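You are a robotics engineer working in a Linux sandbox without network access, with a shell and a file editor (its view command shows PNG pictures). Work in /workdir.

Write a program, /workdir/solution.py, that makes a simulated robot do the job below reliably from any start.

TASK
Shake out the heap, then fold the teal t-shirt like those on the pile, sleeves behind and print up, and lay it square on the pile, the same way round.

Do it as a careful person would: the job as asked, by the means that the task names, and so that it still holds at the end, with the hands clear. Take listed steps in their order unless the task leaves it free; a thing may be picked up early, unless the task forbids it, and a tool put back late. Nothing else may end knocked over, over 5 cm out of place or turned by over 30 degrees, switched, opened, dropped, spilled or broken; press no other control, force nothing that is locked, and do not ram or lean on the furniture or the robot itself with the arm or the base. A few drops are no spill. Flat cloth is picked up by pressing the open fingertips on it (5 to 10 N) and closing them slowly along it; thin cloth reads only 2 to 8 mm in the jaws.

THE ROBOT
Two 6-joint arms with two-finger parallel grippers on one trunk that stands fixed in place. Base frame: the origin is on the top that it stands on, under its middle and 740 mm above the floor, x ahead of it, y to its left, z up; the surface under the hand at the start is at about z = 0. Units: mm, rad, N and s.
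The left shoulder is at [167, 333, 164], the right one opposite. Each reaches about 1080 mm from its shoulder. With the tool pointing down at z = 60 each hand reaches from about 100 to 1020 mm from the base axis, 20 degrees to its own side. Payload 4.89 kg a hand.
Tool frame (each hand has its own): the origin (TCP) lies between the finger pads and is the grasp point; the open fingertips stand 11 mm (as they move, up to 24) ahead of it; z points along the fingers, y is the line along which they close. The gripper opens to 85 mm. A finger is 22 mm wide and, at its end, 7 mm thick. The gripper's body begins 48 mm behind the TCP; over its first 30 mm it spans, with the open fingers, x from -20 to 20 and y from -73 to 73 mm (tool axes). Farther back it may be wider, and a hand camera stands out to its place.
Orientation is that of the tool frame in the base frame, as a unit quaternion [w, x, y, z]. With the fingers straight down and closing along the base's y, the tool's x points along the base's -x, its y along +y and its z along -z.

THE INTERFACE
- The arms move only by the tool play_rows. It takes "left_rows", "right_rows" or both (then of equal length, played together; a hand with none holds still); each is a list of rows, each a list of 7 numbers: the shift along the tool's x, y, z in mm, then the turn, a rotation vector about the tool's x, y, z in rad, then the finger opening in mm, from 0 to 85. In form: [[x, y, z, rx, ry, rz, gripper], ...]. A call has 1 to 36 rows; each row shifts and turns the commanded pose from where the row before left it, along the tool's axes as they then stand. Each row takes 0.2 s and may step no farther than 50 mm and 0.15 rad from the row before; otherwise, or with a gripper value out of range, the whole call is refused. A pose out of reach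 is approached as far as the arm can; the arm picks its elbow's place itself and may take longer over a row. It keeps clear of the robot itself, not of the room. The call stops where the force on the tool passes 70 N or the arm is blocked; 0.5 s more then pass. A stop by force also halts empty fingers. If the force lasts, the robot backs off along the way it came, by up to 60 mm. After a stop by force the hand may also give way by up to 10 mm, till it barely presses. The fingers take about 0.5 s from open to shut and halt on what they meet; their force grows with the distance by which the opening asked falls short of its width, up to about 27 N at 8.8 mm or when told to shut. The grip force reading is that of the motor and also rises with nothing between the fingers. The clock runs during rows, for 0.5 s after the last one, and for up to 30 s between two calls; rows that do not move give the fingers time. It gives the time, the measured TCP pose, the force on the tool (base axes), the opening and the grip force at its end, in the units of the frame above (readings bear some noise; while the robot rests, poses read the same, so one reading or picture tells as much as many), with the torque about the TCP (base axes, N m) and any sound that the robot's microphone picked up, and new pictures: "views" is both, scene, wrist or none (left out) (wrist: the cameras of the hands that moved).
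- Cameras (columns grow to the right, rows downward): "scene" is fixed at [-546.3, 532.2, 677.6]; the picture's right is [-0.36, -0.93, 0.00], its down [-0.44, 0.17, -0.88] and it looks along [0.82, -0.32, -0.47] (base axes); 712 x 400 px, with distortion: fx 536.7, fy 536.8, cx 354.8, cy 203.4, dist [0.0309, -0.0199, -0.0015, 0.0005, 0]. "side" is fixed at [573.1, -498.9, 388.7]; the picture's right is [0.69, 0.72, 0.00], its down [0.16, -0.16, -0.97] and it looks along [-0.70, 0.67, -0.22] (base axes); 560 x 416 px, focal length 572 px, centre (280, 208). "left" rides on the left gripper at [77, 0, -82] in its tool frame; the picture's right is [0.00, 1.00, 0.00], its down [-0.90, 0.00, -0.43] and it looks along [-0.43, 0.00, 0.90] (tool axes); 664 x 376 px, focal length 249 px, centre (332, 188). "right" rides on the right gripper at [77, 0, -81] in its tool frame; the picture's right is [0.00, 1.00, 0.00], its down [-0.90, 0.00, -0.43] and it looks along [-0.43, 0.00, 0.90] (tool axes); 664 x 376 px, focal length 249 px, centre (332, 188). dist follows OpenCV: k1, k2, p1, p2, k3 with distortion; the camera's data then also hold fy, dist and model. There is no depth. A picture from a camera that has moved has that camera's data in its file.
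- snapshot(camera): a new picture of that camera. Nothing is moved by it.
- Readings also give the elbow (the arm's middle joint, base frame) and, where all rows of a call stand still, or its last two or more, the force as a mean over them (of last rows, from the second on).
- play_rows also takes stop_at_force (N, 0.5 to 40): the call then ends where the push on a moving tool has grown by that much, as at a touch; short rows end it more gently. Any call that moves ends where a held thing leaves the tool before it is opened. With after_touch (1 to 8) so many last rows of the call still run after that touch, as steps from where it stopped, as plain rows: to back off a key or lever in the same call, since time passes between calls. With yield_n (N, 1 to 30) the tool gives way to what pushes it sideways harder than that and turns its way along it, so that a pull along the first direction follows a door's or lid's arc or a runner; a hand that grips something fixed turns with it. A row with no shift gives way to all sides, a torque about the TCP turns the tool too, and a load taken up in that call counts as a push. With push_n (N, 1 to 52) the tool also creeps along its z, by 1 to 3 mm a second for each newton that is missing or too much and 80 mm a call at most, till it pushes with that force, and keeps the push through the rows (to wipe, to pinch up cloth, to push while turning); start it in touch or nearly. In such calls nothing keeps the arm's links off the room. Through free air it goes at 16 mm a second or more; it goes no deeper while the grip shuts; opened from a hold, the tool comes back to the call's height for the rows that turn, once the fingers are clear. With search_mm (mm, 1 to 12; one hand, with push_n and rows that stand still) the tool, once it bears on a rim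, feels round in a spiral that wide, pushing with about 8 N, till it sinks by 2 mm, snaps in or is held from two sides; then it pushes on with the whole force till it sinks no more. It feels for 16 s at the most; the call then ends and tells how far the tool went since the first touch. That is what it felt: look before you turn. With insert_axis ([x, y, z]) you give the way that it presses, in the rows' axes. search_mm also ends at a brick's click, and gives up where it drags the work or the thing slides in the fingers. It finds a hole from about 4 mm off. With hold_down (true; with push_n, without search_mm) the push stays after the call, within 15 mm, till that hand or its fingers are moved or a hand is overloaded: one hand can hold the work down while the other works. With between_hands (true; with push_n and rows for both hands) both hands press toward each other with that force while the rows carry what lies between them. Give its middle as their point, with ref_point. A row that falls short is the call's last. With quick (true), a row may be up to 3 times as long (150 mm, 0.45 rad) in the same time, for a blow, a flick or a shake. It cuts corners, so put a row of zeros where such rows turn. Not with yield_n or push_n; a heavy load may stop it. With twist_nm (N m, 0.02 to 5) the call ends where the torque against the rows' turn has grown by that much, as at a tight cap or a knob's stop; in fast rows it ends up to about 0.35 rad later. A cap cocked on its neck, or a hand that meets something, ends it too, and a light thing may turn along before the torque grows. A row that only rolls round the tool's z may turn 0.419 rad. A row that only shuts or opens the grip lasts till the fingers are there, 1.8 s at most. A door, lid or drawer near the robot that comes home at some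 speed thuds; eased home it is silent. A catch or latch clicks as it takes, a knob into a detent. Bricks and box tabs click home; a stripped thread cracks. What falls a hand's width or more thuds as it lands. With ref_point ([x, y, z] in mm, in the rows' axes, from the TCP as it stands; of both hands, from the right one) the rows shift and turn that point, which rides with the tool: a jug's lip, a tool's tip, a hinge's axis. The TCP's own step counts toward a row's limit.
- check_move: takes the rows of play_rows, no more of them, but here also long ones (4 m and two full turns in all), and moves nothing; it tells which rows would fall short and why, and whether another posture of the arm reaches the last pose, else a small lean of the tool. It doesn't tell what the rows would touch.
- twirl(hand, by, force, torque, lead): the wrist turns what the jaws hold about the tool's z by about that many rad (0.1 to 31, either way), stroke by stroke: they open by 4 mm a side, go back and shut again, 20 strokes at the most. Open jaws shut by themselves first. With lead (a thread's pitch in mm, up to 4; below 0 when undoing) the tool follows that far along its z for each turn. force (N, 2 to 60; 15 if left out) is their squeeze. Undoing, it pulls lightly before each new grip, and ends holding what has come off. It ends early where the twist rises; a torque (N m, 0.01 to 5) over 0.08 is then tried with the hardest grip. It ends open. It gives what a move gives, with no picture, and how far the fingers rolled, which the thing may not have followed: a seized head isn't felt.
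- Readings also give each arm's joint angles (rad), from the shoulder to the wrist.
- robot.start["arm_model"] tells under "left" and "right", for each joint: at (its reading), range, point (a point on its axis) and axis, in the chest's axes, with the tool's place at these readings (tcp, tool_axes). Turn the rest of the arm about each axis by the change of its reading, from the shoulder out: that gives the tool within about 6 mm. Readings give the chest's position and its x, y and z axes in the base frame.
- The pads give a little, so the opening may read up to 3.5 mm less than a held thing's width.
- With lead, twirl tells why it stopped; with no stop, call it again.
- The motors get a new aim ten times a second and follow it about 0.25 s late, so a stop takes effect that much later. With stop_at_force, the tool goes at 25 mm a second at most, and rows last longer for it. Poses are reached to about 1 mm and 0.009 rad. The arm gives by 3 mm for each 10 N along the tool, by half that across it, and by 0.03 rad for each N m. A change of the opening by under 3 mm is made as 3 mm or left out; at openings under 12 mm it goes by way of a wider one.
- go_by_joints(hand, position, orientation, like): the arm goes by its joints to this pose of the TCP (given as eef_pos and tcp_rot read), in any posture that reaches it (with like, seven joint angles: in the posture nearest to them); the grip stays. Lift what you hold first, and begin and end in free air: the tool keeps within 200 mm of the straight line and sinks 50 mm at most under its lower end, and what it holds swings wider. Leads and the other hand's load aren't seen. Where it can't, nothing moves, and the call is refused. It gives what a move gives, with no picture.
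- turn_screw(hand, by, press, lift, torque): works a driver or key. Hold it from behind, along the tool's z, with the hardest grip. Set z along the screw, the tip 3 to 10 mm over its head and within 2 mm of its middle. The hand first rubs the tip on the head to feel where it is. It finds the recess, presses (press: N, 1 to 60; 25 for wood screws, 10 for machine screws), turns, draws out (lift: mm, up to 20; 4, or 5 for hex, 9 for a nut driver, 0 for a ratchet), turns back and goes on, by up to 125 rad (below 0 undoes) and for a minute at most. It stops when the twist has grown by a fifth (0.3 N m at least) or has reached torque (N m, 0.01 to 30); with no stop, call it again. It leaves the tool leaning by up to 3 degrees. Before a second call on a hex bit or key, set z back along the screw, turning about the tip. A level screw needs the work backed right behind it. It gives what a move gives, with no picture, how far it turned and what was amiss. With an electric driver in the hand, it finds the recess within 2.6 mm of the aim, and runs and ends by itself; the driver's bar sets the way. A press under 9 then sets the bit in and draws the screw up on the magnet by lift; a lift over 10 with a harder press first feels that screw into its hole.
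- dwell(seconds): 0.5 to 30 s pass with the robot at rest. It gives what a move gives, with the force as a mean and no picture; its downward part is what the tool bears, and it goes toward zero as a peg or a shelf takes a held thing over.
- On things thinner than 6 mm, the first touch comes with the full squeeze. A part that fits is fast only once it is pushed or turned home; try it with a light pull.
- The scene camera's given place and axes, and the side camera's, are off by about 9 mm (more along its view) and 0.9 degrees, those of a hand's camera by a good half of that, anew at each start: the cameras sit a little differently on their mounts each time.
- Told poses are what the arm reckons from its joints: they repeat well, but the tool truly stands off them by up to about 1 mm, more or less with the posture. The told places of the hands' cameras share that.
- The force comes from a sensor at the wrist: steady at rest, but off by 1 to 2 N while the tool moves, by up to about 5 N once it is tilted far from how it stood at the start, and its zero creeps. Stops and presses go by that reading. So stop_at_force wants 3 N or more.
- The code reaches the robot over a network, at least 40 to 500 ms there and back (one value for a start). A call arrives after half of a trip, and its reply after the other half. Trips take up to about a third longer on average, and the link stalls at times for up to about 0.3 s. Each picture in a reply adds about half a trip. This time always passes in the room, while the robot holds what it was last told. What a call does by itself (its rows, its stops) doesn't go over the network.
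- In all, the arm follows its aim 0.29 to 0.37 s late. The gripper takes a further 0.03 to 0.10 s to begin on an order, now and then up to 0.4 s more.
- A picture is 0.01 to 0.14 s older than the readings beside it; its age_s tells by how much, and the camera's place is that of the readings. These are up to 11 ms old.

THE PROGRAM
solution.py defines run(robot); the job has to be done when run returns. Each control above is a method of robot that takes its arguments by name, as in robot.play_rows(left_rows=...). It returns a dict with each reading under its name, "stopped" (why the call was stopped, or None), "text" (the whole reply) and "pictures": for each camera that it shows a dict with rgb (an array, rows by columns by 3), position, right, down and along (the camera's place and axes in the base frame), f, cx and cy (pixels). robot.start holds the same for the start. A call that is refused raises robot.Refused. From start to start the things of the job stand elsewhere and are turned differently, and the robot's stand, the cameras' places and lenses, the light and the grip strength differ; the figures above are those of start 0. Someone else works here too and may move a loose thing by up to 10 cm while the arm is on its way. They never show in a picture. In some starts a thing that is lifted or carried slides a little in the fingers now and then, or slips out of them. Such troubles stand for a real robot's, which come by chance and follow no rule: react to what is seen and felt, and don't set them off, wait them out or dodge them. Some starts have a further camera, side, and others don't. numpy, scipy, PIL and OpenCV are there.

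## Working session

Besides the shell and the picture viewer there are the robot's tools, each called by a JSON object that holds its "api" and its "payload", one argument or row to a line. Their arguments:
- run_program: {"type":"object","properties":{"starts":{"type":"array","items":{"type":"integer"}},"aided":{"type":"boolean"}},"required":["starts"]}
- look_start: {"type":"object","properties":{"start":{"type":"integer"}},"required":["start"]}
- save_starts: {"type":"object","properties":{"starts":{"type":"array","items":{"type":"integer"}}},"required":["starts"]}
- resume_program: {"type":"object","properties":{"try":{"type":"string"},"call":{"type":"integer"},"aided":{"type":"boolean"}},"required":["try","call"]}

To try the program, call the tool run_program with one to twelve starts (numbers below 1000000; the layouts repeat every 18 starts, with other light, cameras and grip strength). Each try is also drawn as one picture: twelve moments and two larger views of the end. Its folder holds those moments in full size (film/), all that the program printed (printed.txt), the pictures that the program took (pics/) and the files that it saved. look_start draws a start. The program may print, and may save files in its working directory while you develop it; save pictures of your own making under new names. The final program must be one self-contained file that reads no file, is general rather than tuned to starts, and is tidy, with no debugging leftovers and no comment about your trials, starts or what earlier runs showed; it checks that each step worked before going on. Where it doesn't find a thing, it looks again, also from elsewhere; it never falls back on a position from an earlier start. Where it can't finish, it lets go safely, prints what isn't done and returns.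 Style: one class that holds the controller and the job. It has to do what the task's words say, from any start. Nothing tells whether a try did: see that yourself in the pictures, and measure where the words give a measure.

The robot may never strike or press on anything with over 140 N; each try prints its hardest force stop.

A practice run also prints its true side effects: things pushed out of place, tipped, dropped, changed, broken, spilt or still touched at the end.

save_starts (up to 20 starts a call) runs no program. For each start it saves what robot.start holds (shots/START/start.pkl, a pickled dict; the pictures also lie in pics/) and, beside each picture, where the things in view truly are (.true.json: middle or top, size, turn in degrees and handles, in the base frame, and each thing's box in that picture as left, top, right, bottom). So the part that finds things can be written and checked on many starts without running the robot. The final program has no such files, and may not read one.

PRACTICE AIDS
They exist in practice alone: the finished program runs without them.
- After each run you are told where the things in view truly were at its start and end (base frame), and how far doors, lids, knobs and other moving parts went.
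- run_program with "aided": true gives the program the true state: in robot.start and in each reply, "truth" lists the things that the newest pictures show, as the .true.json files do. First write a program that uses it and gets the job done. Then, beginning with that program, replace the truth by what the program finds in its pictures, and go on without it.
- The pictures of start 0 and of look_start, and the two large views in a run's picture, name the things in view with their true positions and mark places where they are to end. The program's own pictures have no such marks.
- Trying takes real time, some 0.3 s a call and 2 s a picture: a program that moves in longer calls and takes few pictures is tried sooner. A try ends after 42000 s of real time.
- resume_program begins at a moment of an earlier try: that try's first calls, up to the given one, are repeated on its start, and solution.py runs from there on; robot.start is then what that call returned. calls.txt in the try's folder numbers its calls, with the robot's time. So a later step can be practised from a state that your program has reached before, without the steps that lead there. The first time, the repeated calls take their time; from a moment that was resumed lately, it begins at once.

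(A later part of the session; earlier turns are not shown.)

```bash
cd /workdir && cat dev/b_see.py
```

```text
    # ------------------------------------------------------------------ cameras

    def picture(self, hand):
        """The hand camera's newest picture, with its place corrected for the way it sits on its mount."""
        raw = self.state["pictures"][hand]
        axes = np.column_stack([raw["right"], raw["down"], raw["along"]])
        return SimpleNamespace(hand=hand, rgb=raw["rgb"], f=raw["f"], centre=np.array([raw["cx"], raw["cy"]]),
                               place=np.array(raw["position"], float) + axes @ self.mount[hand][:3],
                               axes=axes @ Rotation.from_rotvec(self.mount[hand][3:]).as_matrix())

    def photograph(self, goals):
        """Moves the open hands to these poses, or as near as there is room, and takes their pictures."""
        goals = self.ease({h: [[*goals[h], 85.0] if h in goals else self.rest(h)] for h in HANDS})
        self.travel({h: goals[h][0] for h in HANDS}, views="wrist")
        for hand in HANDS:
            if hand not in self.state["pictures"]:
                self.state["pictures"][hand] = self.robot.snapshot(camera=hand)["pictures"][hand]
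        return {h: self.picture(h) for h in HANDS}

    @staticmethod
    def past_fingers(u, v):
        """Whether these directions of a hand camera pass its open fingers."""
        return (v < 0.12) | ((np.abs(u) < 0.26) & (v < 0.6)) | (v < 0.12 + 0.6 * (np.abs(u) - 0.64))

    def features(self, picture):
        grey = cv2.cvtColor(picture.rgb, cv2.COLOR_RGB2GRAY).astype(np.float32)
        grey = (255 * np.sqrt(grey / np.percentile(grey, 97)).clip(0, 1)).astype(np.uint8)
        points, marks = cv2.SIFT_create(0, 4, 0.012, 12, 1.4, True).detectAndCompute(grey, None)
        uv = (np.array([p.pt for p in points]) + 0.5 - picture.centre) / picture.f
        keep = self.past_fingers(uv[:, 0], uv[:, 1] + 0.03)
        rays = np.column_stack([uv, np.ones(len(uv))])[keep]
        return SimpleNamespace(rays=rays / np.linalg.norm(rays, axis=1, keepdims=True),
                               marks=np.sqrt(marks / marks.sum(1, keepdims=True))[keep],
                               sizes=np.array([p.size for p in points])[keep])

    @staticmethod
    def meeting(a, ray_a, b, ray_b):
        """By what angle two rays miss each other, how far along each they come closest, and their angle's sine."""
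        normal = np.cross(ray_a, ray_b)
        sine = np.maximum(np.linalg.norm(normal, axis=-1), 1e-6)
        far_a, far_b = ((np.cross(b - a, ray) * normal).sum(-1) / sine ** 2 for ray in (ray_b, ray_a))
        return ((b - a) * normal).sum(-1) / sine / np.maximum(np.hypot(far_a, far_b), 1), far_a, far_b, sine

    def calibrate(self, pictures):
        """Finds how the hand cameras sit on their mounts, from the marks that several pictures share."""
        found, matches = [self.features(p) for p in pictures], []
        for i, j in itertools.combinations(range(len(pictures)), 2):
            a, b = found[i], found[j]
            ray_a, ray_b = (a.rays @ pictures[i].axes.T)[:, None], (b.rays @ pictures[j].axes.T)[None]
            miss, far_a, far_b, sine = self.meeting(pictures[i].place, ray_a, pictures[j].place, ray_b)
            point = pictures[i].place + far_a[..., None] * ray_a
            likely = (np.abs(miss) < 0.04) & (np.minimum(far_a, far_b) > 100) & (np.maximum(far_a, far_b) < 1100)
            likely &= (sine > 0.15) & (point[..., Z] > -40) & ((point[..., Z] < 170) | (point[..., Y] > self.shelf))
            likely &= np.minimum(*(apart(point, self.base[h]) for h in HANDS)) > 130
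            likely &= np.abs(np.log(np.abs(a.sizes[:, None] * far_a / (b.sizes * far_b + 1e-9)) + 1e-9)) < 0.43
            unlike = np.where(likely, np.sqrt(np.maximum(2 - 2 * a.marks @ b.marks.T, 0)), 2)
            best, two = unlike.argmin(1), np.partition(unlike, 1, axis=1)
            sure = (unlike.argmin(0)[best] == np.arange(len(best))) & (two[:, 0] < np.minimum(0.42, 0.8 * two[:, 1]))
            matches += [(i, j, *a.rays[p], *b.rays[best[p]], np.hypot(a.sizes[p], b.sizes[best[p]])) for p in np.flatnonzero(sure)]
        if len(matches) < 60:
            return
        matches = np.array(matches)
        i, j = matches[:, :2].T.astype(int)
        places, axes = np.array([p.place for p in pictures]), np.array([p.axes for p in pictures])
        owner, usual = [HANDS.index(p.hand) for p in pictures], np.array([4.5] * 3 + [0.008] * 3)

        def misses(guess):
            mount = (guess.reshape(2, 6) * usual)[owner]
            turned = axes @ Rotation.from_rotvec(mount[:, 3:]).as_matrix()
            moved = places + np.einsum("nij,nj->ni", axes, mount[:, :3])
            miss = self.meeting(moved[i], np.einsum("nij,nj->ni", turned[i], matches[:, 2:5]),
                                moved[j], np.einsum("nij,nj->ni", turned[j], matches[:, 5:8]))[0]
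            return miss / np.hypot(0.0012, 0.00018 * matches[:, 8])

        guess = np.zeros(12)
        for tolerance in np.geomspace(18, 2, 12):
            weights = 1 / (1 + (misses(guess) / tolerance) ** 2)
            guess = least_squares(lambda g: np.r_[misses(g) * weights, g], guess, max_nfev=5).x
        self.mount = dict(zip(HANDS, guess.reshape(2, 6) * usual))
        for picture in pictures:
            picture.place = picture.place + picture.axes @ self.mount[picture.hand][:3]
            picture.axes = picture.axes @ Rotation.from_rotvec(self.mount[picture.hand][3:]).as_matrix()

    def plan_view(self, picture, z):
        """The picture spread over the grid at height z, white-balanced on the table, and where it is valid."""
        local = (np.stack([GRID_X, GRID_Y, np.full_like(GRID_X, z)], -1) - picture.place) @ picture.axes
        uv = local[..., :2] / np.maximum(local[..., 2:], 1.0)
        pixel = (picture.centre + picture.f * uv - 0.5).astype(np.float32)
        valid = (pixel > 0).all(-1) & (pixel < np.array(picture.rgb.shape[1::-1]) - 1).all(-1)
        valid &= self.past_fingers(uv[..., 0], uv[..., 1])
        smooth = cv2.GaussianBlur(picture.rgb.astype(np.float32), (0, 0), 0.6)
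        view = cv2.remap(smooth, pixel.clip(-9, 9999), None, cv2.INTER_LINEAR, borderMode=cv2.BORDER_REPLICATE)
        sample = view[valid & (GRID_X > 100) & (GRID_X < 720) & (np.abs(GRID_Y) < 470)][::7]
        grey = sample[np.ptp(sample, axis=1) < 0.3 * sample.max(1)]
        return view / np.maximum(np.median(grey if len(grey) > 200 else sample, axis=0), 1), valid

    @staticmethod
    def colours(view):
        """How teal and how warm (the print's orange and yellow) each cell is, from 0 to 1."""
        r, g, b = np.moveaxis(view, -1, 0)
        teal = np.clip((g - r) / (g + r + 0.06) / 0.27, 0, 1) * (b < 1.16 * g + 0.02)
        warm = np.clip(((r - b) / (r + b + 0.06) - 0.1) / 0.3, 0, 1) * (r > 0.55)
        return teal, warm

    def merge(self, pictures, z=2.0, skip_pile=False):
        """What these pictures together show at height z: cloth, the print's warm colours, and the colour of each cell."""
        total, layers = 0, 0
        for picture in pictures:
            view, valid = self.plan_view(picture, z)
            if skip_pile:
                rim = self.box(self.pile, 14)
                shade = picture.place[:2] + (rim - picture.place[:2]) * (picture.place[Z] - z) / (picture.place[Z] - self.pile.top)
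                valid &= ~self.filled(np.vstack([rim, shade]))
            teal, warm = self.colours(view)
            weight = valid / (apart(np.stack([GRID_X, GRID_Y], -1), picture.place) ** 2 + 250.0 ** 2) ** 2 * 1e11
            total, layers = total + weight, layers + np.dstack([np.maximum(teal, warm), warm, view]) * weight[..., None]
        mean = layers / np.maximum(total, 1e-9)[..., None]
        table = (GRID_X > 20) & (GRID_X < self.wall) & (GRID_Y < 590) & (GRID_Y > -580)
        return SimpleNamespace(cloth=(mean[..., 0] > 0.55) & table, warm=(mean[..., 1] > 0.4) & table, seen=total > 0, colour=mean[..., 2:])

    # ------------------------------------------------------------------ shapes on the grid

    @staticmethod
    def index(points):
        return np.round((np.asarray(points)[..., :2] - [GRID_X[0, 0], GRID_Y[0, 0]]) / CELL).astype(int)

    def lookup(self, grid, points):
        index = self.index(points).clip(0, np.array(grid.shape) - 1)
        return grid[index[..., 0], index[..., 1]]

    def filled(self, points):
        hull = cv2.convexHull(self.index(points)[:, ::-1].astype(np.int32))
        return cv2.fillConvexPoly(np.zeros(GRID_X.shape, np.uint8), hull, 1) > 0

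    @staticmethod
    def box(shape, margin=0.0):
        return np.array([shape.centre + i * (shape.length / 2 + margin) * shape.axis + j * (shape.width / 2 + margin) * across(shape.axis)
                         for i, j in ((1, 1), (1, -1), (-1, -1), (-1, 1))])

    @staticmethod
    def blobs(mask, least=4000.0):
        mask = cv2.morphologyEx(mask.astype(np.uint8), cv2.MORPH_OPEN, cv2.getStructuringElement(cv2.MORPH_CROSS, (3, 3)))
        mask = cv2.morphologyEx(mask, cv2.MORPH_CLOSE, np.ones((3, 3), np.uint8))
        contours = cv2.findContours(mask, cv2.RETR_EXTERNAL, cv2.CHAIN_APPROX_NONE)[0]
        found = [cv2.drawContours(np.zeros_like(mask), [c], 0, 1, -1) > 0 for c in contours if cv2.contourArea(c) * CELL ** 2 > least]
        return sorted(found, key=lambda blob: -blob.sum())

    @staticmethod
    def cells(mask):
        return np.column_stack([GRID_X[mask], GRID_Y[mask]])

    @staticmethod
    def distance(mask):
        """How far each cell is from the mask (mm)."""
        return CELL * np.minimum(cv2.distanceTransform((~mask).astype(np.uint8), cv2.DIST_L2, 5), 999)

    @staticmethod
    def outline(mask):
        contours = cv2.findContours(mask.astype(np.uint8), cv2.RETR_EXTERNAL, cv2.CHAIN_APPROX_NONE)[0]
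        return max(contours, key=len)[:, 0, ::-1] * CELL + [GRID_X[0, 0], GRID_Y[0, 0]]

    def corners(self, mask, radius=36.0):
        """The outline's jutting points, each with its outward direction and the share of cloth round it."""
        rim, inside = self.outline(mask), self.cells(mask)
        disc = cv2.getStructuringElement(cv2.MORPH_ELLIPSE, (2 * int(radius / CELL) + 1,) * 2).astype(np.float32)
        share = self.lookup(cv2.filter2D(mask.astype(np.float32), -1, disc / disc.sum()), rim)
        found = []
        for i in np.argsort(share):
            if share[i] < 0.44 and all(apart(rim[i], corner.point) > 45 for corner in found):
                outward = unit(rim[i] - inside[apart(inside, rim[i]) < 45].mean(0))
                found.append(SimpleNamespace(point=rim[i], outward=outward, share=share[i]))
        return found

    def rectangle(self, mask, towards):
        """The rectangle that the mask fills, with its axis as near to `towards` as it goes."""
        points = self.cells(mask)
        angle = wrap(cv2.minAreaRect(points.astype(np.float32))[2], bearing(towards), 90)
        axis = heading(angle)
        (back, front), (right, left) = (np.percentile(points @ way, (1.5, 98.5)) for way in (axis, across(axis)))
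        length, width = (front - back) / 0.97, (left - right) / 0.97
        return SimpleNamespace(centre=axis * (back + front) / 2 + across(axis) * (left + right) / 2, axis=axis,
                               length=length, width=width, fill=len(points) * CELL ** 2 / (length * width))

    # ------------------------------------------------------------------ the workplace

    def survey(self):
        """Looks over the table from several sides: sets the cameras right and finds the wall, the pile and other things."""
        stations = [((380, 280, 490, 0, -20, 0), (380, -150, 490, 0, -20, 0)),
                    ((330, 330, 330, -80, 0, 0), (430, -60, 300, -100, 0, 0)),
                    ((480, 200, 400, -165, 10, 0), (480, -220, 330, -150, 0, 0)),
                    ((430, 160, 260, -100, 0, 15), (360, -280, 400, 60, 0, 0)),
                    ((400, 200, 330, 80, 0, 0), (520, -130, 300, 165, 0, 0)),
                    ((450, 300, 490, 0, -9, 0), (450, -200, 490, 0, -9, 0))]
        views = [self.photograph(dict(zip(HANDS, station))) for station in stations]
        self.calibrate([picture for view in views for picture in view.values()])
        self.wall = self.find_wall(views[-1].values())
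        self.measure_clutter(self.find_clutter(views[-1]["left"]))
        self.find_pile([views[0], views[-1]])
        self.map_table()
        self.choose_site()

    def find_wall(self, pictures):
        """Where the table ends ahead: the nearest line across it at which the colour changes."""
        changes = []
        for picture in pictures:
            view, valid = self.plan_view(picture, 0.0)
            strip = np.abs(GRID_Y[0] - picture.place[Y]) < 140
            shade = np.median(np.log(view[:, strip] + 0.02), axis=1)
            step = np.abs(shade[6:] - shade[:-6]).sum(1) + 4 * np.abs((shade[6:] - shade[:-6]) @ [1, 0, -1])
            changes.append(step * valid[3:-3, strip].all(1))
        change = np.min(changes, 0) * (GRID_X[3:-3, 0] > 640)
        return GRID_X[3 + np.argmax(change > 0.6 * change.max()), 0] if change.max() > 0.12 else 730.0

    def find_clutter(self, picture):
        """The part of the table that is taken: on its left side, from the first edge outward that is too sharp for a shadow's."""
        view, valid = self.plan_view(picture, 55.0)
        shade = np.log(view.mean(-1) + 0.25).astype(np.float32)
        slope = np.hypot(*np.gradient(cv2.GaussianBlur(shade, (0, 0), 1.3) - cv2.GaussianBlur(shade, (0, 0), 4)))
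        teal = cv2.blur(np.maximum(*self.colours(view)).astype(np.float32), (5, 5))
        cloth = self.distance((teal > 0.4) & (GRID_Y < 600)) < 30
        edges = (slope > 0.013) & (self.distance(~valid) > 12) & ~cloth & (GRID_Y > 150) & (GRID_X < self.wall - 70)
        _, labels, stats, _ = cv2.connectedComponentsWithStats(edges.astype(np.uint8))
        edges &= stats[:, 2:4].max(1)[labels] * CELL > 70
        taken = np.maximum.accumulate(edges | (GRID_Y > 600), axis=1)
        nearest = np.argmax(valid.any(1)) + 14
        taken[:nearest] = taken[nearest]
        return cv2.morphologyEx(taken.astype(np.uint8), cv2.MORPH_CLOSE, np.ones((61, 1), np.uint8)) > 0

    def measure_clutter(self, rough):
        """Measures what stands on the table's left side from right above its edge."""
        edge = GRID_Y[rough & (GRID_X > 250)].min()
        picture = self.photograph({"left": (440, min(edge + 30, 500), 490, 0, -9, 0)})["left"]
        self.clutter = (self.find_clutter(picture) & (self.distance(rough) < 14)) | (self.distance(~rough) > 22)

    def find_pile(self, views):
        """Finds the squarest printed block of cloth in these pairs of pictures, and measures it from above."""
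        best, choice = 0.0, None
        for view in views:
            plan = self.merge([view["right"]], 60.0)
            for blob in self.blobs(plan.cloth, 25000):
                score = self.rectangle(blob, (1, 0)).fill + 0.2 * ((plan.warm & blob).sum() > 250)
                if score > best + 0.03:
                    best, choice = score, self.cells(blob).mean(0)
        if choice is None or not self.measure_pile(choice):
            raise Trouble("the pile can't be made out")

    def view_block(self, near):
        """The printed block of cloth near this place, measured from above, or None if no print shows there."""
        pictures = self.photograph({"right": (near[X] + 115, near[Y], 420, 0, -18, 0),
                                    "left": (near[X] + 115, near[Y] + 330, 420, 0, -18, -14)})
        close, rays = self.distance(self.filled(np.array([near]))) < 250, []
        for picture in pictures.values():
            plan = self.merge([picture], 60.0)
            blob = max(self.blobs(plan.cloth & close) or [close], key=lambda b: (b & (self.distance(~close) > 150)).sum())
            if (plan.warm & blob).sum() < 150:
                return None
            rays += [picture.place, unit(np.array([*self.cells(plan.warm & blob).mean(0), 60.0]) - picture.place)]
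        mark = rays[0] + self.meeting(*rays)[1] * rays[1]
        plan = self.merge([pictures["right"]], mark[Z] - 8)
        blob = min(self.blobs(plan.cloth) or [close], key=lambda b: self.lookup(self.distance(b), mark))
        block = self.rectangle(blob, self.cells(blob).mean(0) - mark[:2])
        block.top, block.mark, block.cells, block.printed = mark[Z], mark[:2], self.cells(blob), (plan.warm & blob).sum()
        return block

    def measure_pile(self, near):
        """Measures the pile from above; returns whether it showed as a clean block with nothing new on top."""
        for _ in range(3):
            pile = self.view_block(near)
            if pile and apart(pile.centre, near) < 45:
                was = self.pile or pile
                if pile.fill > 0.85 and max(pile.top - was.top, pile.length - was.length, pile.width - was.width) < 10:
                    self.pile, self.clutter_top = pile, max(pile.top, 60.0)
                    return True
            near = pile.centre if pile else near + self.random.normal(0, 30, 2)
        return False

    def follow_things(self, pictures):
        """Measures the pile and the other things anew if the pictures show that they have been moved."""
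        rough, plan = self.find_clutter(pictures["left"]), self.merge([pictures["right"]], self.pile.top)
        if (rough & (self.free > 25) & (GRID_X > 250)).sum() * CELL ** 2 > 2000:
            self.measure_clutter(rough)
        if self.lookup(plan.seen & (self.distance(plan.cloth) > 6), self.box(self.pile, -16)).any():
            self.measure_pile(self.pile.centre)
        self.map_table()

    def map_table(self):
        """Notes how far each place is from the other things, and the line along which the table is freest."""
        taken = self.clutter | self.filled(self.box(self.pile, 8))
        self.free = self.distance(taken) - self.distance(~taken) - 5
        first, last = self.index((300, self.pile.centre[Y])), self.index((600, 0))
        self.middle = self.pile.centre[Y] + CELL * np.argmax(self.free[first[X]:last[X], first[Y]:].min(0))

    def choose_site(self):
        """Picks where to fold the shirt: lengthwise, clear of other things, in reach, and not where it has often failed."""
        x, y, angle = (a.ravel() for a in np.meshgrid(np.arange(130, 270, 8), np.arange(-60, 300, 4), np.arange(-32, 33, 2)))
        down = heading(angle).T

        def place(u, v):
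            return np.column_stack([x, y]) + u * down + v * across(down.T).T

        def lack(need, have):
            return np.maximum(need - have, 0) ** 2

        tries = sum(apart(place(0, 0), site.top) + apart(place(LENGTH, 0), self.world(site, (LENGTH, 0))) < 80 for site in self.tried_sites)
        cost = tries ** 3 + 0.6 * np.abs(angle) + lack(230, x) / 300 + lack(100, self.lookup(self.free, place(LENGTH / 2, 0)))
        for hand, other in (HANDS, HANDS[::-1]):
            side = SIDE[hand]
            rim = [*self.pattern([(side, NECK, HEM)])[0], complex(LENGTH + 40, side * WIDTH / 2)]
            nearest = np.min([self.lookup(self.free, place(point.real, point.imag)) for point in rim], 0)
            cuff, hem = place(130, 266 * side), place(460, side * WIDTH / 2)
            lane = np.min([self.lookup(self.free, place(u, 262 * side)) for u in range(130, 260, 12)], 0)
            cost += lack(15, nearest) / 2 + lack(50, nearest) / 150 + np.minimum(lack(37, lane) / 25, 40)
            cost += sum(np.minimum(lack(43, self.lookup(self.free, spot)) / 20, 15) for spot in (cuff, hem))
            cost += lack(35, self.wall - place(LENGTH + 32, 262 * side)[:, X]) / 15
            cost += lack(apart(hem, self.base[other]), 890) / 100 + lack(270, apart(cuff, self.base[hand])) / 100
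        self.site = SimpleNamespace(top=place(0, 0)[cost.argmin()], down=down[cost.argmin()])
```

```bash
cd /workdir && cat dev/c_shirt.py dev/dev.py
```

```text
    # ------------------------------------------------------------------ making out the shirt

    def look(self):
        """The loose shirt as it now lies on the table."""
        pictures = []
        for x, reach, lean in ((450, 140, -9), (340, 190, -24), (520, 300, -9)):
            pair = self.photograph({h: (x, self.middle + reach * SIDE[h], 490, 0, lean, 0) for h in HANDS})
            if not pictures:
                self.follow_things(pair)
            pictures += pair.values()
            plan = self.merge(pictures, skip_pile=True)
            blobs = self.blobs(plan.cloth)
            unseen = ~plan.seen & ~self.filled(self.box(self.pile, 90))
            if blobs and (self.distance(unseen)[blobs[0]] < 5).sum() < 12:
                break
        if not blobs:
            raise Trouble("the shirt isn't to be seen")
        return self.describe(blobs[0], plan.colour)

    def describe(self, mask, colour):
        depth = cv2.GaussianBlur(self.distance(mask) - self.distance(~mask), (0, 0), 1.5)
        slope = np.gradient(depth)
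        red, teal = colour[..., 0], colour[..., 1:].mean(-1) + 0.02
        ink = (red > np.median(red[mask]) + 0.3) & (depth < -12)
        shade = np.log(teal / np.median(teal[mask])).clip(-0.4, 0.15) * (self.distance(ink) > 3)
        return SimpleNamespace(mask=mask, rim=self.outline(mask), cells=self.cells(mask), area=mask.sum() * CELL ** 2,
                               ink=self.cells(ink), shade=shade, corners=self.corners(mask),
                               depth=depth, normal=(slope[0] + 1j * slope[1]) / np.maximum(np.hypot(*slope), 1e-6))

    @staticmethod
    def local(shirt, points):
        """Points as distance down from the neck's top and sideways from the middle line."""
        return (points - shirt.top) @ np.column_stack([shirt.down, across(shirt.down)])

    @staticmethod
    def world(shirt, points):
        return shirt.top + np.asarray(points) @ np.array([shirt.down, across(shirt.down)])

    def landmark(self, shirt, which, side):
        return self.world(shirt, OUTLINE[which] * [1, side])

    @staticmethod
    def pattern(runs):
        """Points and normals, as complex numbers, along runs (side, first, last) of the flat shirt's outline."""
        points, normals = [], []
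        for side, first, last in runs:
            for a, b in zip(OUTLINE[first:last], OUTLINE[first + 1:last + 1]):
                count = max(int(apart(a, b) / 9), 2)
                points += list((a + np.outer((np.arange(count) + 0.5) / count, b - a)) * [1, side])
                normals += [across(unit(b - a)) * [1, side]] * count
        return np.array(points) @ [1, 1j], np.array(normals) @ [1, 1j]

    def agreement(self, view, pattern, places, tolerance=7.0):
        """How much of the pattern lies on the cloth's outline at each place [x, y, turn], from 0 to 1."""
        turn = np.exp(1j * np.radians(places[:, 2:]))
        points = places[:, :1] + 1j * places[:, 1:2] + turn * pattern[0]
        points = np.stack([points.real, points.imag], -1)
        facing = np.maximum((self.lookup(view.normal, points) / (turn * pattern[1])).real, 0)
        return (np.exp(-(self.lookup(view.depth, points) / tolerance) ** 2) * facing ** 4).mean(1)

    def match(self, view, runs, anchor, places):
        """The shirt's frame in which these runs fit the cloth's outline best, given rough places of one point."""
        points, normals = self.pattern(runs)
        steps, best = np.array(list(itertools.product((-1, 0, 1), repeat=3))), np.array(places, float)
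        turn = 60 / np.abs(points - complex(*anchor)).mean()
        for size in (7, 5, 3.5, 2.5, 1.5, 1, 1):
            tries = (best[:, None] + steps * size * [1, 1, turn]).reshape(-1, 3)
            scores = self.agreement(view, (points - complex(*anchor), normals), tries, max(7, 2 * size))
            best = tries[np.argsort(-scores)[:4]]
        down = heading(best[0, 2])
        return SimpleNamespace(top=best[0, :2] - anchor[0] * down - anchor[1] * across(down), down=down, score=scores.max())

    def find_sleeves(self, view, hem):
        """The sleeves that lie flat, best first, each as the shirt's frame that it implies."""
        found = []
        for side, corner in itertools.product((1, -1), view.corners):
            places = [(*corner.point, bearing(corner.outward) - 100 * side + swing) for swing in (-15, 0, 15)]
            sleeve = self.match(view, [(side, SHOULDER, WAIST)], OUTLINE[CUFF] * [1, side], places)
            on_hem = hem and hem.misfit < 18 and any(corner is other for other in hem.corners.values())
            if sleeve.score > (0.8 if on_hem else 0.7) and apart(corner.point, self.landmark(sleeve, CUFF, side)) < 30:
                sleeve.side, sleeve.cuff = side, corner
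                found.append(sleeve)
        return sorted(found, key=lambda sleeve: -sleeve.score)

    def find_hem(self, view):
        """The shirt's frame by the two corners that look most like the hem's: a body apart, between straight edges."""
        off_rim, found = np.abs(view.depth), []
        for a, b in itertools.permutations(view.corners, 2):
            span, body, middle = apart(a.point, b.point), across(unit(b.point - a.point)), (a.point + b.point) / 2
            if abs(span - WIDTH) > 60 or not self.lookup(view.mask, middle + np.outer([50, 110, 170], body)).all():
                continue
            misfit = self.lookup(off_rim, np.linspace(a.point, b.point, 15)).mean() + abs(span - WIDTH + 5) / 8
            for corner in (a, b):
                misfit += min(self.lookup(off_rim, corner.point + np.outer(np.arange(20, 200, 15), heading(bearing(body) + swing))).mean()
                              + abs(swing) / 4 for swing in range(-24, 25, 3))
            rank = misfit + 6 * (self.was_held(a) + self.was_held(b)) * (view.area < 140000)
            found.append(SimpleNamespace(top=middle + LENGTH * body, down=-body, corners={1: b, -1: a}, misfit=misfit, rank=rank))
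        return min((hem for hem in found if hem.misfit < 28), key=lambda hem: hem.rank, default=None)

    def find_shirt(self, view, guesses):
        """The frame in which the flat shirt's whole outline fits the cloth best."""
        middle = np.array([LENGTH / 2, 0])
        return self.match(view, [(side, NAPE, HEM_MIDDLE) for side in (1, -1)], middle,
                          [(*self.world(guess, middle), bearing(guess.down)) for guess in guesses])

    def centred(self, view, shirt):
        """The frame shifted so that its middle line runs through the middles of the neck and of the waist."""
        u, v = self.local(shirt, view.rim).T
        peaks = []
        for side in (1, -1):
            off = side * v - OUTLINE[NECK, 1]
            depth = np.where(np.abs(off) < 30, u + 0.1 * np.abs(off) - 0.05 * off, LENGTH)
            peaks.append(v[depth < depth.min() + 2.5].mean())
        neck = self.world(shirt, (0, np.mean(peaks) * (94 < np.ptp(peaks) < 128)))
        waist = self.world(shirt, np.mean([self.reach(view, shirt, (420, 0), (0, side)) for side in (1, -1)], 0))
        return SimpleNamespace(top=neck, down=unit(waist - neck))

    def misfit(self, view, shirt, left=300.0, right=300.0, length=LENGTH):
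        """By how much (mm²) the cloth falls short of the shirt's outline, folded in to these limits, and exceeds it."""
        outline = np.vstack([OUTLINE, OUTLINE[::-1] * [1, -1]])
        flat = cv2.fillPoly(np.zeros(GRID_X.shape, np.uint8), [self.index(self.world(shirt, outline))[:, ::-1].astype(np.int32)], 1) > 0
        flat &= self.filled(self.world(shirt, [(-10, left), (length + 1, left), (length + 1, -right), (-10, -right)]))
        missing = self.local(shirt, self.cells(flat & (view.depth > 8)))
        beyond = self.local(shirt, self.cells(view.mask & (self.distance(flat) > 12)))
        return SimpleNamespace(missing=len(missing) * CELL ** 2, missing_middle=(np.abs(missing[:, 1]) < 130).sum() * CELL ** 2,
                               excess=((beyond[:, 0] > 0) | (np.abs(beyond[:, 1]) > min(left, right))).sum() * CELL ** 2)

    def find_cuffs(self, view, shirt):
        """The outline's two points that lie farthest out to the sides, at the shoulders' end of the shirt."""
        u, v = self.local(shirt, view.rim).T
        return {side: self.rim_point(view, view.rim[(side * v - 0.15 * u - 0.5 * np.maximum(u - 220, 0)).argmax()]) for side in (1, -1)}

    def find_flap(self, view, hem):
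        """The flap that the shoulders form when a shirt has hung by its cuffs, or None if they aren't turned over so.

        It gives two points of the crease, and two of the flap's edge if that shows as a dark line on top.
        """
        depths = [self.reach(view, hem, (300, 90 * side), (-1, 0))[0] for side in (1, -1)]
        if min(depths) < 70 or max(depths) > 195 or np.ptp(depths) > 45:
            return None
        chest, waist = (self.world(hem, np.mean([self.reach(view, hem, (u, 0), (0, side)) for side in (1, -1)], 0)) for u in (290, 430))
        shirt = SimpleNamespace(top=waist - 430 * unit(waist - chest), down=unit(waist - chest))
        crease = {side: self.reach(view, shirt, (300, 100 * side), (-1, 0)) for side in (1, -1)}
        skew, edges, contrasts = (crease[1] - crease[-1])[0] / 200, {}, []
        for side, (depth, middle) in crease.items():
            lines = np.array(list(itertools.product(np.arange(2 * depth - 64, 2 * depth - 12, 2), np.arange(0.28, 0.62, 0.055) - 2 * side * skew)))
            middle, out = middle - 170 * skew, np.arange(-28, 46, 2.0)
            points = np.stack(np.broadcast_arrays(lines[:, :1] - lines[:, 1:] * out, middle + side * out), -1)
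            line, *beyond = (self.lookup(view.shade, self.world(shirt, points + [gap, 0])).mean(1) for gap in (0, 8, 13, 18))
            contrast = np.min(beyond, 0) - line
            edges[side] = self.world(shirt, (lines[contrast.argmax(), 0], middle))
            contrasts.append(contrast.max())
        bare = (np.abs(self.local(shirt, view.ink) - [np.mean(depths) + 42, 0]) < [14, 80]).all(1).sum() > 60
        return SimpleNamespace(crease={side: self.world(shirt, point) for side, point in crease.items()}, edges=edges,
                               on_top=np.mean(contrasts) > 0.075 and not bare, contrasts=contrasts)

    def print_up(self, view, shirt):
        """Whether some of the print shows where it would on a shirt that lies on its back."""
        u, v = self.local(shirt, view.ink).T
        return ((u > 150) & (u < 300) & (np.abs(v) < 120)).sum() > 15

    def was_held(self, corner):
        return any(apart(corner.point, place) < 60 for place in self.held)

    def rim_point(self, view, point):
        """The outline where it comes nearest to the point, the way out from there and the share of cloth round it."""
        edge = view.rim[apart(view.rim, point).argmin()]
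        near = view.cells[apart(view.cells, edge) < 45]
        return SimpleNamespace(point=edge, outward=unit(edge - near.mean(0)), share=len(near) * CELL ** 2 / (np.pi * 45 ** 2))

    def corner_near(self, view, point, within):
        corners = [corner for corner in view.corners if apart(corner.point, point) < within]
        return min(corners, key=lambda c: apart(c.point, point) + 250 * c.share, default=None)

    def reach(self, view, shirt, point, way, width=8.0):
        """Where the cloth ends on the line through a point along `way`; all three in the shirt's frame."""
        offset, way = self.local(shirt, view.cells) - point, np.array(way, float)
        band = offset[np.abs(offset @ across(way)) < width] @ way
        if len(band) < 20:
            raise Trouble("the cloth doesn't lie where it should")
        return point + (np.sort(band)[-int(width / CELL)] + CELL / 2) * way


# =========================== development only ===========================
import os, time, pickle, traceback, glob
START = int(os.getcwd().split('start')[-1].split('_')[0]) if 'start' in os.getcwd() else -1
def log(*a):
    with open('log.txt','a') as f: print(*[np.round(x,1).tolist() if isinstance(x,(np.ndarray,float)) else x for x in a],file=f)
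class Dev(ShirtFolder):
    T0=time.time(); k=0
    def __init__(self,robot):
        super().__init__(robot); self.label=''; self.last=[]; self.marks=[]; self.story=[]
    def truth(self):
        for t in self.state.get('truth',[]):
            if t['name']=='teal t-shirt': return t
    def send(self,**call):
        super().send(**call); L=self.state
        log('#%d t=%.1f w=%d'%(self.robot._n-1,L['time_s'],time.time()-self.T0),(L['stopped'] or '').split(';')[0][:40],*[f"{h[0]}:{self.pose(h)[:6].round(1).tolist()} F{L[h+'_ft_force']} M{L[h+'_torque']} g{L[h+'_grip_width']}".replace(', ',',').replace('.0,',',') for h in HANDS],*[l[:140] for l in L['text'].split('\n') if 'reach' in l or 'sound' in l or 'leant' in l])
        t=self.truth()
        if t: log('   T',*[str(np.round(x).astype(int).tolist()).replace(', ',',') for x in (t['own_corners'],t['neck'])],t['lies_open'],t['top_z'])
    def photograph(self,goals):
        p=super().photograph(goals); self.last+=list(p.values()); return p
    def dump(self,label,**extra):
        self.k+=1
        pics=[dict(rgb=p.rgb,position=p.place,right=p.axes[:,0],down=p.axes[:,1],along=p.axes[:,2],f=p.f,cx=p.centre[0],cy=p.centre[1]) for p in self.last[-6:]]
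        keep={k:v for k,v in vars(self).items() if k not in ('robot','state','last','free','clutter','seen')}; keep['clutter']=np.packbits(self.clutter)
        pickle.dump(dict(pics=pics,truth=self.state.get('truth'),call=self.robot._n-1,label=label,self=keep,**extra),open('look%02d.pkl'%self.k,'wb')); log('dump',self.k,label); self.last=[]
    def note(self,**extra):
        f='look%02d.pkl'%self.k
        if os.path.exists(f):
            d=pickle.load(open(f,'rb'))
            for k,v in extra.items(): d[k]=d.get(k,[])+v
            pickle.dump(d,open(f,'wb'))
    def restore(self,f):
        d=pickle.load(open(f,'rb')); vars(self).update(d['self']); self.clutter=np.unpackbits(self.clutter)[:GRID_X.size].reshape(GRID_X.shape)>0
        self.map_table(); return d
    def look(self):
        self.last=[]; v=super().look(); self.dump(self.label,mask=np.packbits(v.mask),ink=v.ink); t=self.truth() or {}
        log('LOOK area',v.area,'open',t.get('lies_open'),'top',t.get('top_z'),'ink',len(v.ink)); return v
    def pinch(self,plan,*a,**k):
        log('PINCH',*[(h,p.round().astype(int).tolist()) for h,p in plan.grasps.items()]); self.note(marks=[p[:2] for p in plan.grasps.values()]); super().pinch(plan,*a,**k)
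    def recover(self,t):
        log('TROUBLE',str(t) if isinstance(t,Trouble) else traceback.format_exc()); print('T:',str(t)[:24],end='|'); self.label+='!'; self.story.append('!'); self.held=[]; self.let_go()
    def find_hem(self,v):
        h=super().find_hem(v); log('hem',h and (round(h.misfit),h.top.round().tolist(),round(bearing(h.down)))); return h
    def find_sleeves(self,v,h):
        s=super().find_sleeves(v,h); log('sleeves',[(x.side,round(x.score,2),x.cuff.point.tolist()) for x in s]); return s
    def find_shirt(self,v,g):
        s=super().find_shirt(v,g); log('shirt',s.top,round(bearing(s.down)),round(s.score,2))
        if s.score>0.45: self.note(lines=[self.world(s,np.vstack([OUTLINE,OUTLINE[::-1]*[1,-1]]))])
        self.frame=s; return s
    def misfit(self,v,s,**k):
        o=super().misfit(v,s,**k); log('misfit',list(k),o.missing,o.missing_middle,o.excess)
        if k: log('edges',*[[round(self.reach(v,s,np.array([u,0]),np.array([0,side]))[1]) for u in (40,120,200,350,450) if u<k.get('length',500)] for side in (1,-1)])
        if 'length' in k:
            b=self.rectangle(v.mask,s.down); t=self.truth(); log('block',b.length,b.width,round(b.fill,2),*([self.local(s,np.array(t['own_corners'])[:,:2]),self.local(s,np.array(t['neck'][:2])),t['top_z']] if t else []))
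        return o
    def find_flap(self,v,h):
        f=super().find_flap(v,h); log('flap',f and (np.round(f.contrasts,2).tolist(),[self.local(h,p).round().tolist() for p in (*f.crease.values(),*f.edges.values())]),'up',self.print_up(v,h)); return f
    def least_lean(self,*a):
        self.L=super().least_lean(*a); log('LEAN',self.L); return self.L
    def lay_track(self,ends,go,length,**k):
        t=super().lay_track(ends,go,length,**k); self.ran=round(apart(t['left'][0],t['left'][-1])); self.info=getattr(self,'info','')+' w%d t%d z%d,%d'%(apart(ends['left'],ends['right'])-apart(t['left'][-3],t['right'][-3]),apart(t['left'][-3],t['left'][-2])/.85,t['left'][-3][Z],t['right'][-3][Z]); log('run',self.ran,'of',round(length),self.info[self.info.rfind(' w'):]); return t
    def permitted(self,t):
        ok=super().permitted(t)
        if not ok: log('NOT PERMITTED')
        return ok
    def choose_site(J):
        super().choose_site(); p=J.pile; log('pile',p.centre,bearing(p.axis),p.length,p.width,p.top,'wall',J.wall,'site',J.site.top,bearing(J.site.down),'middle',J.middle)
    def check_pile(self):
        self.last=[]
        try: super().check_pile()
        finally: self.dump('end',lines=[self.box(self.pile)])
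    def view_block(self,near):
        b=super().view_block(near); p=self.pile
        if p and b:
            P=SimpleNamespace(top=p.centre,down=p.axis)
            log('placing rise',b.top-p.top,'printed %.2f fill %.2f'%(b.printed/p.printed,b.fill),'ext',np.percentile(self.local(P,b.cells),(0.3,99.7),axis=0).T.round().ravel(),'mark',self.local(P,b.mark),'turn',wrap(bearing(b.axis)-bearing(p.axis)))
        return b
    def closeup(J,tag):
        p=J.pile; J.last=[]
        e=p.centre-95*p.axis+(p.width/2)*across(p.axis)
        pics=J.photograph({"right": (p.centre[X] + 50, p.centre[Y]-10, 260, 0, -14, 0),"left": (e[X] + 100, e[Y] + 120, 80, -10, 0, -40)})
        for h,q in pics.items(): cv2.imwrite(f'{tag}_{h}.png',q.rgb[...,::-1])
        t=J.truth(); P=SimpleNamespace(top=p.centre,down=p.axis)
        if t: log('END',tag,'top',t['top_z'],'corners',J.local(P,np.array(t['corners'])[:,:2]),[c[2] for c in t['corners']],'hem',J.local(P,np.array(t['own_corners'])[:2,:2]),'neck',J.local(P,np.array(t['neck'][:2])),t['neck'][2])
def _wrap(name,short):
    def f(self,*a,**k):
        log('>>',name); self.label=short; r=getattr(ShirtFolder,name)(self,*a,**k)
        if r is not False: self.story.append(short)
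        return r
    setattr(Dev,name,f)
for _n,_s in (('draw_out','shake'),('open_further','open'),('lay_by_cuffs','cuffs'),('lay_by_diagonal','diag'),('unfold','unfold'),('fold_side','fold'),('fold_half','half'),('put_on_pile','pile')): _wrap(_n,_s)
```

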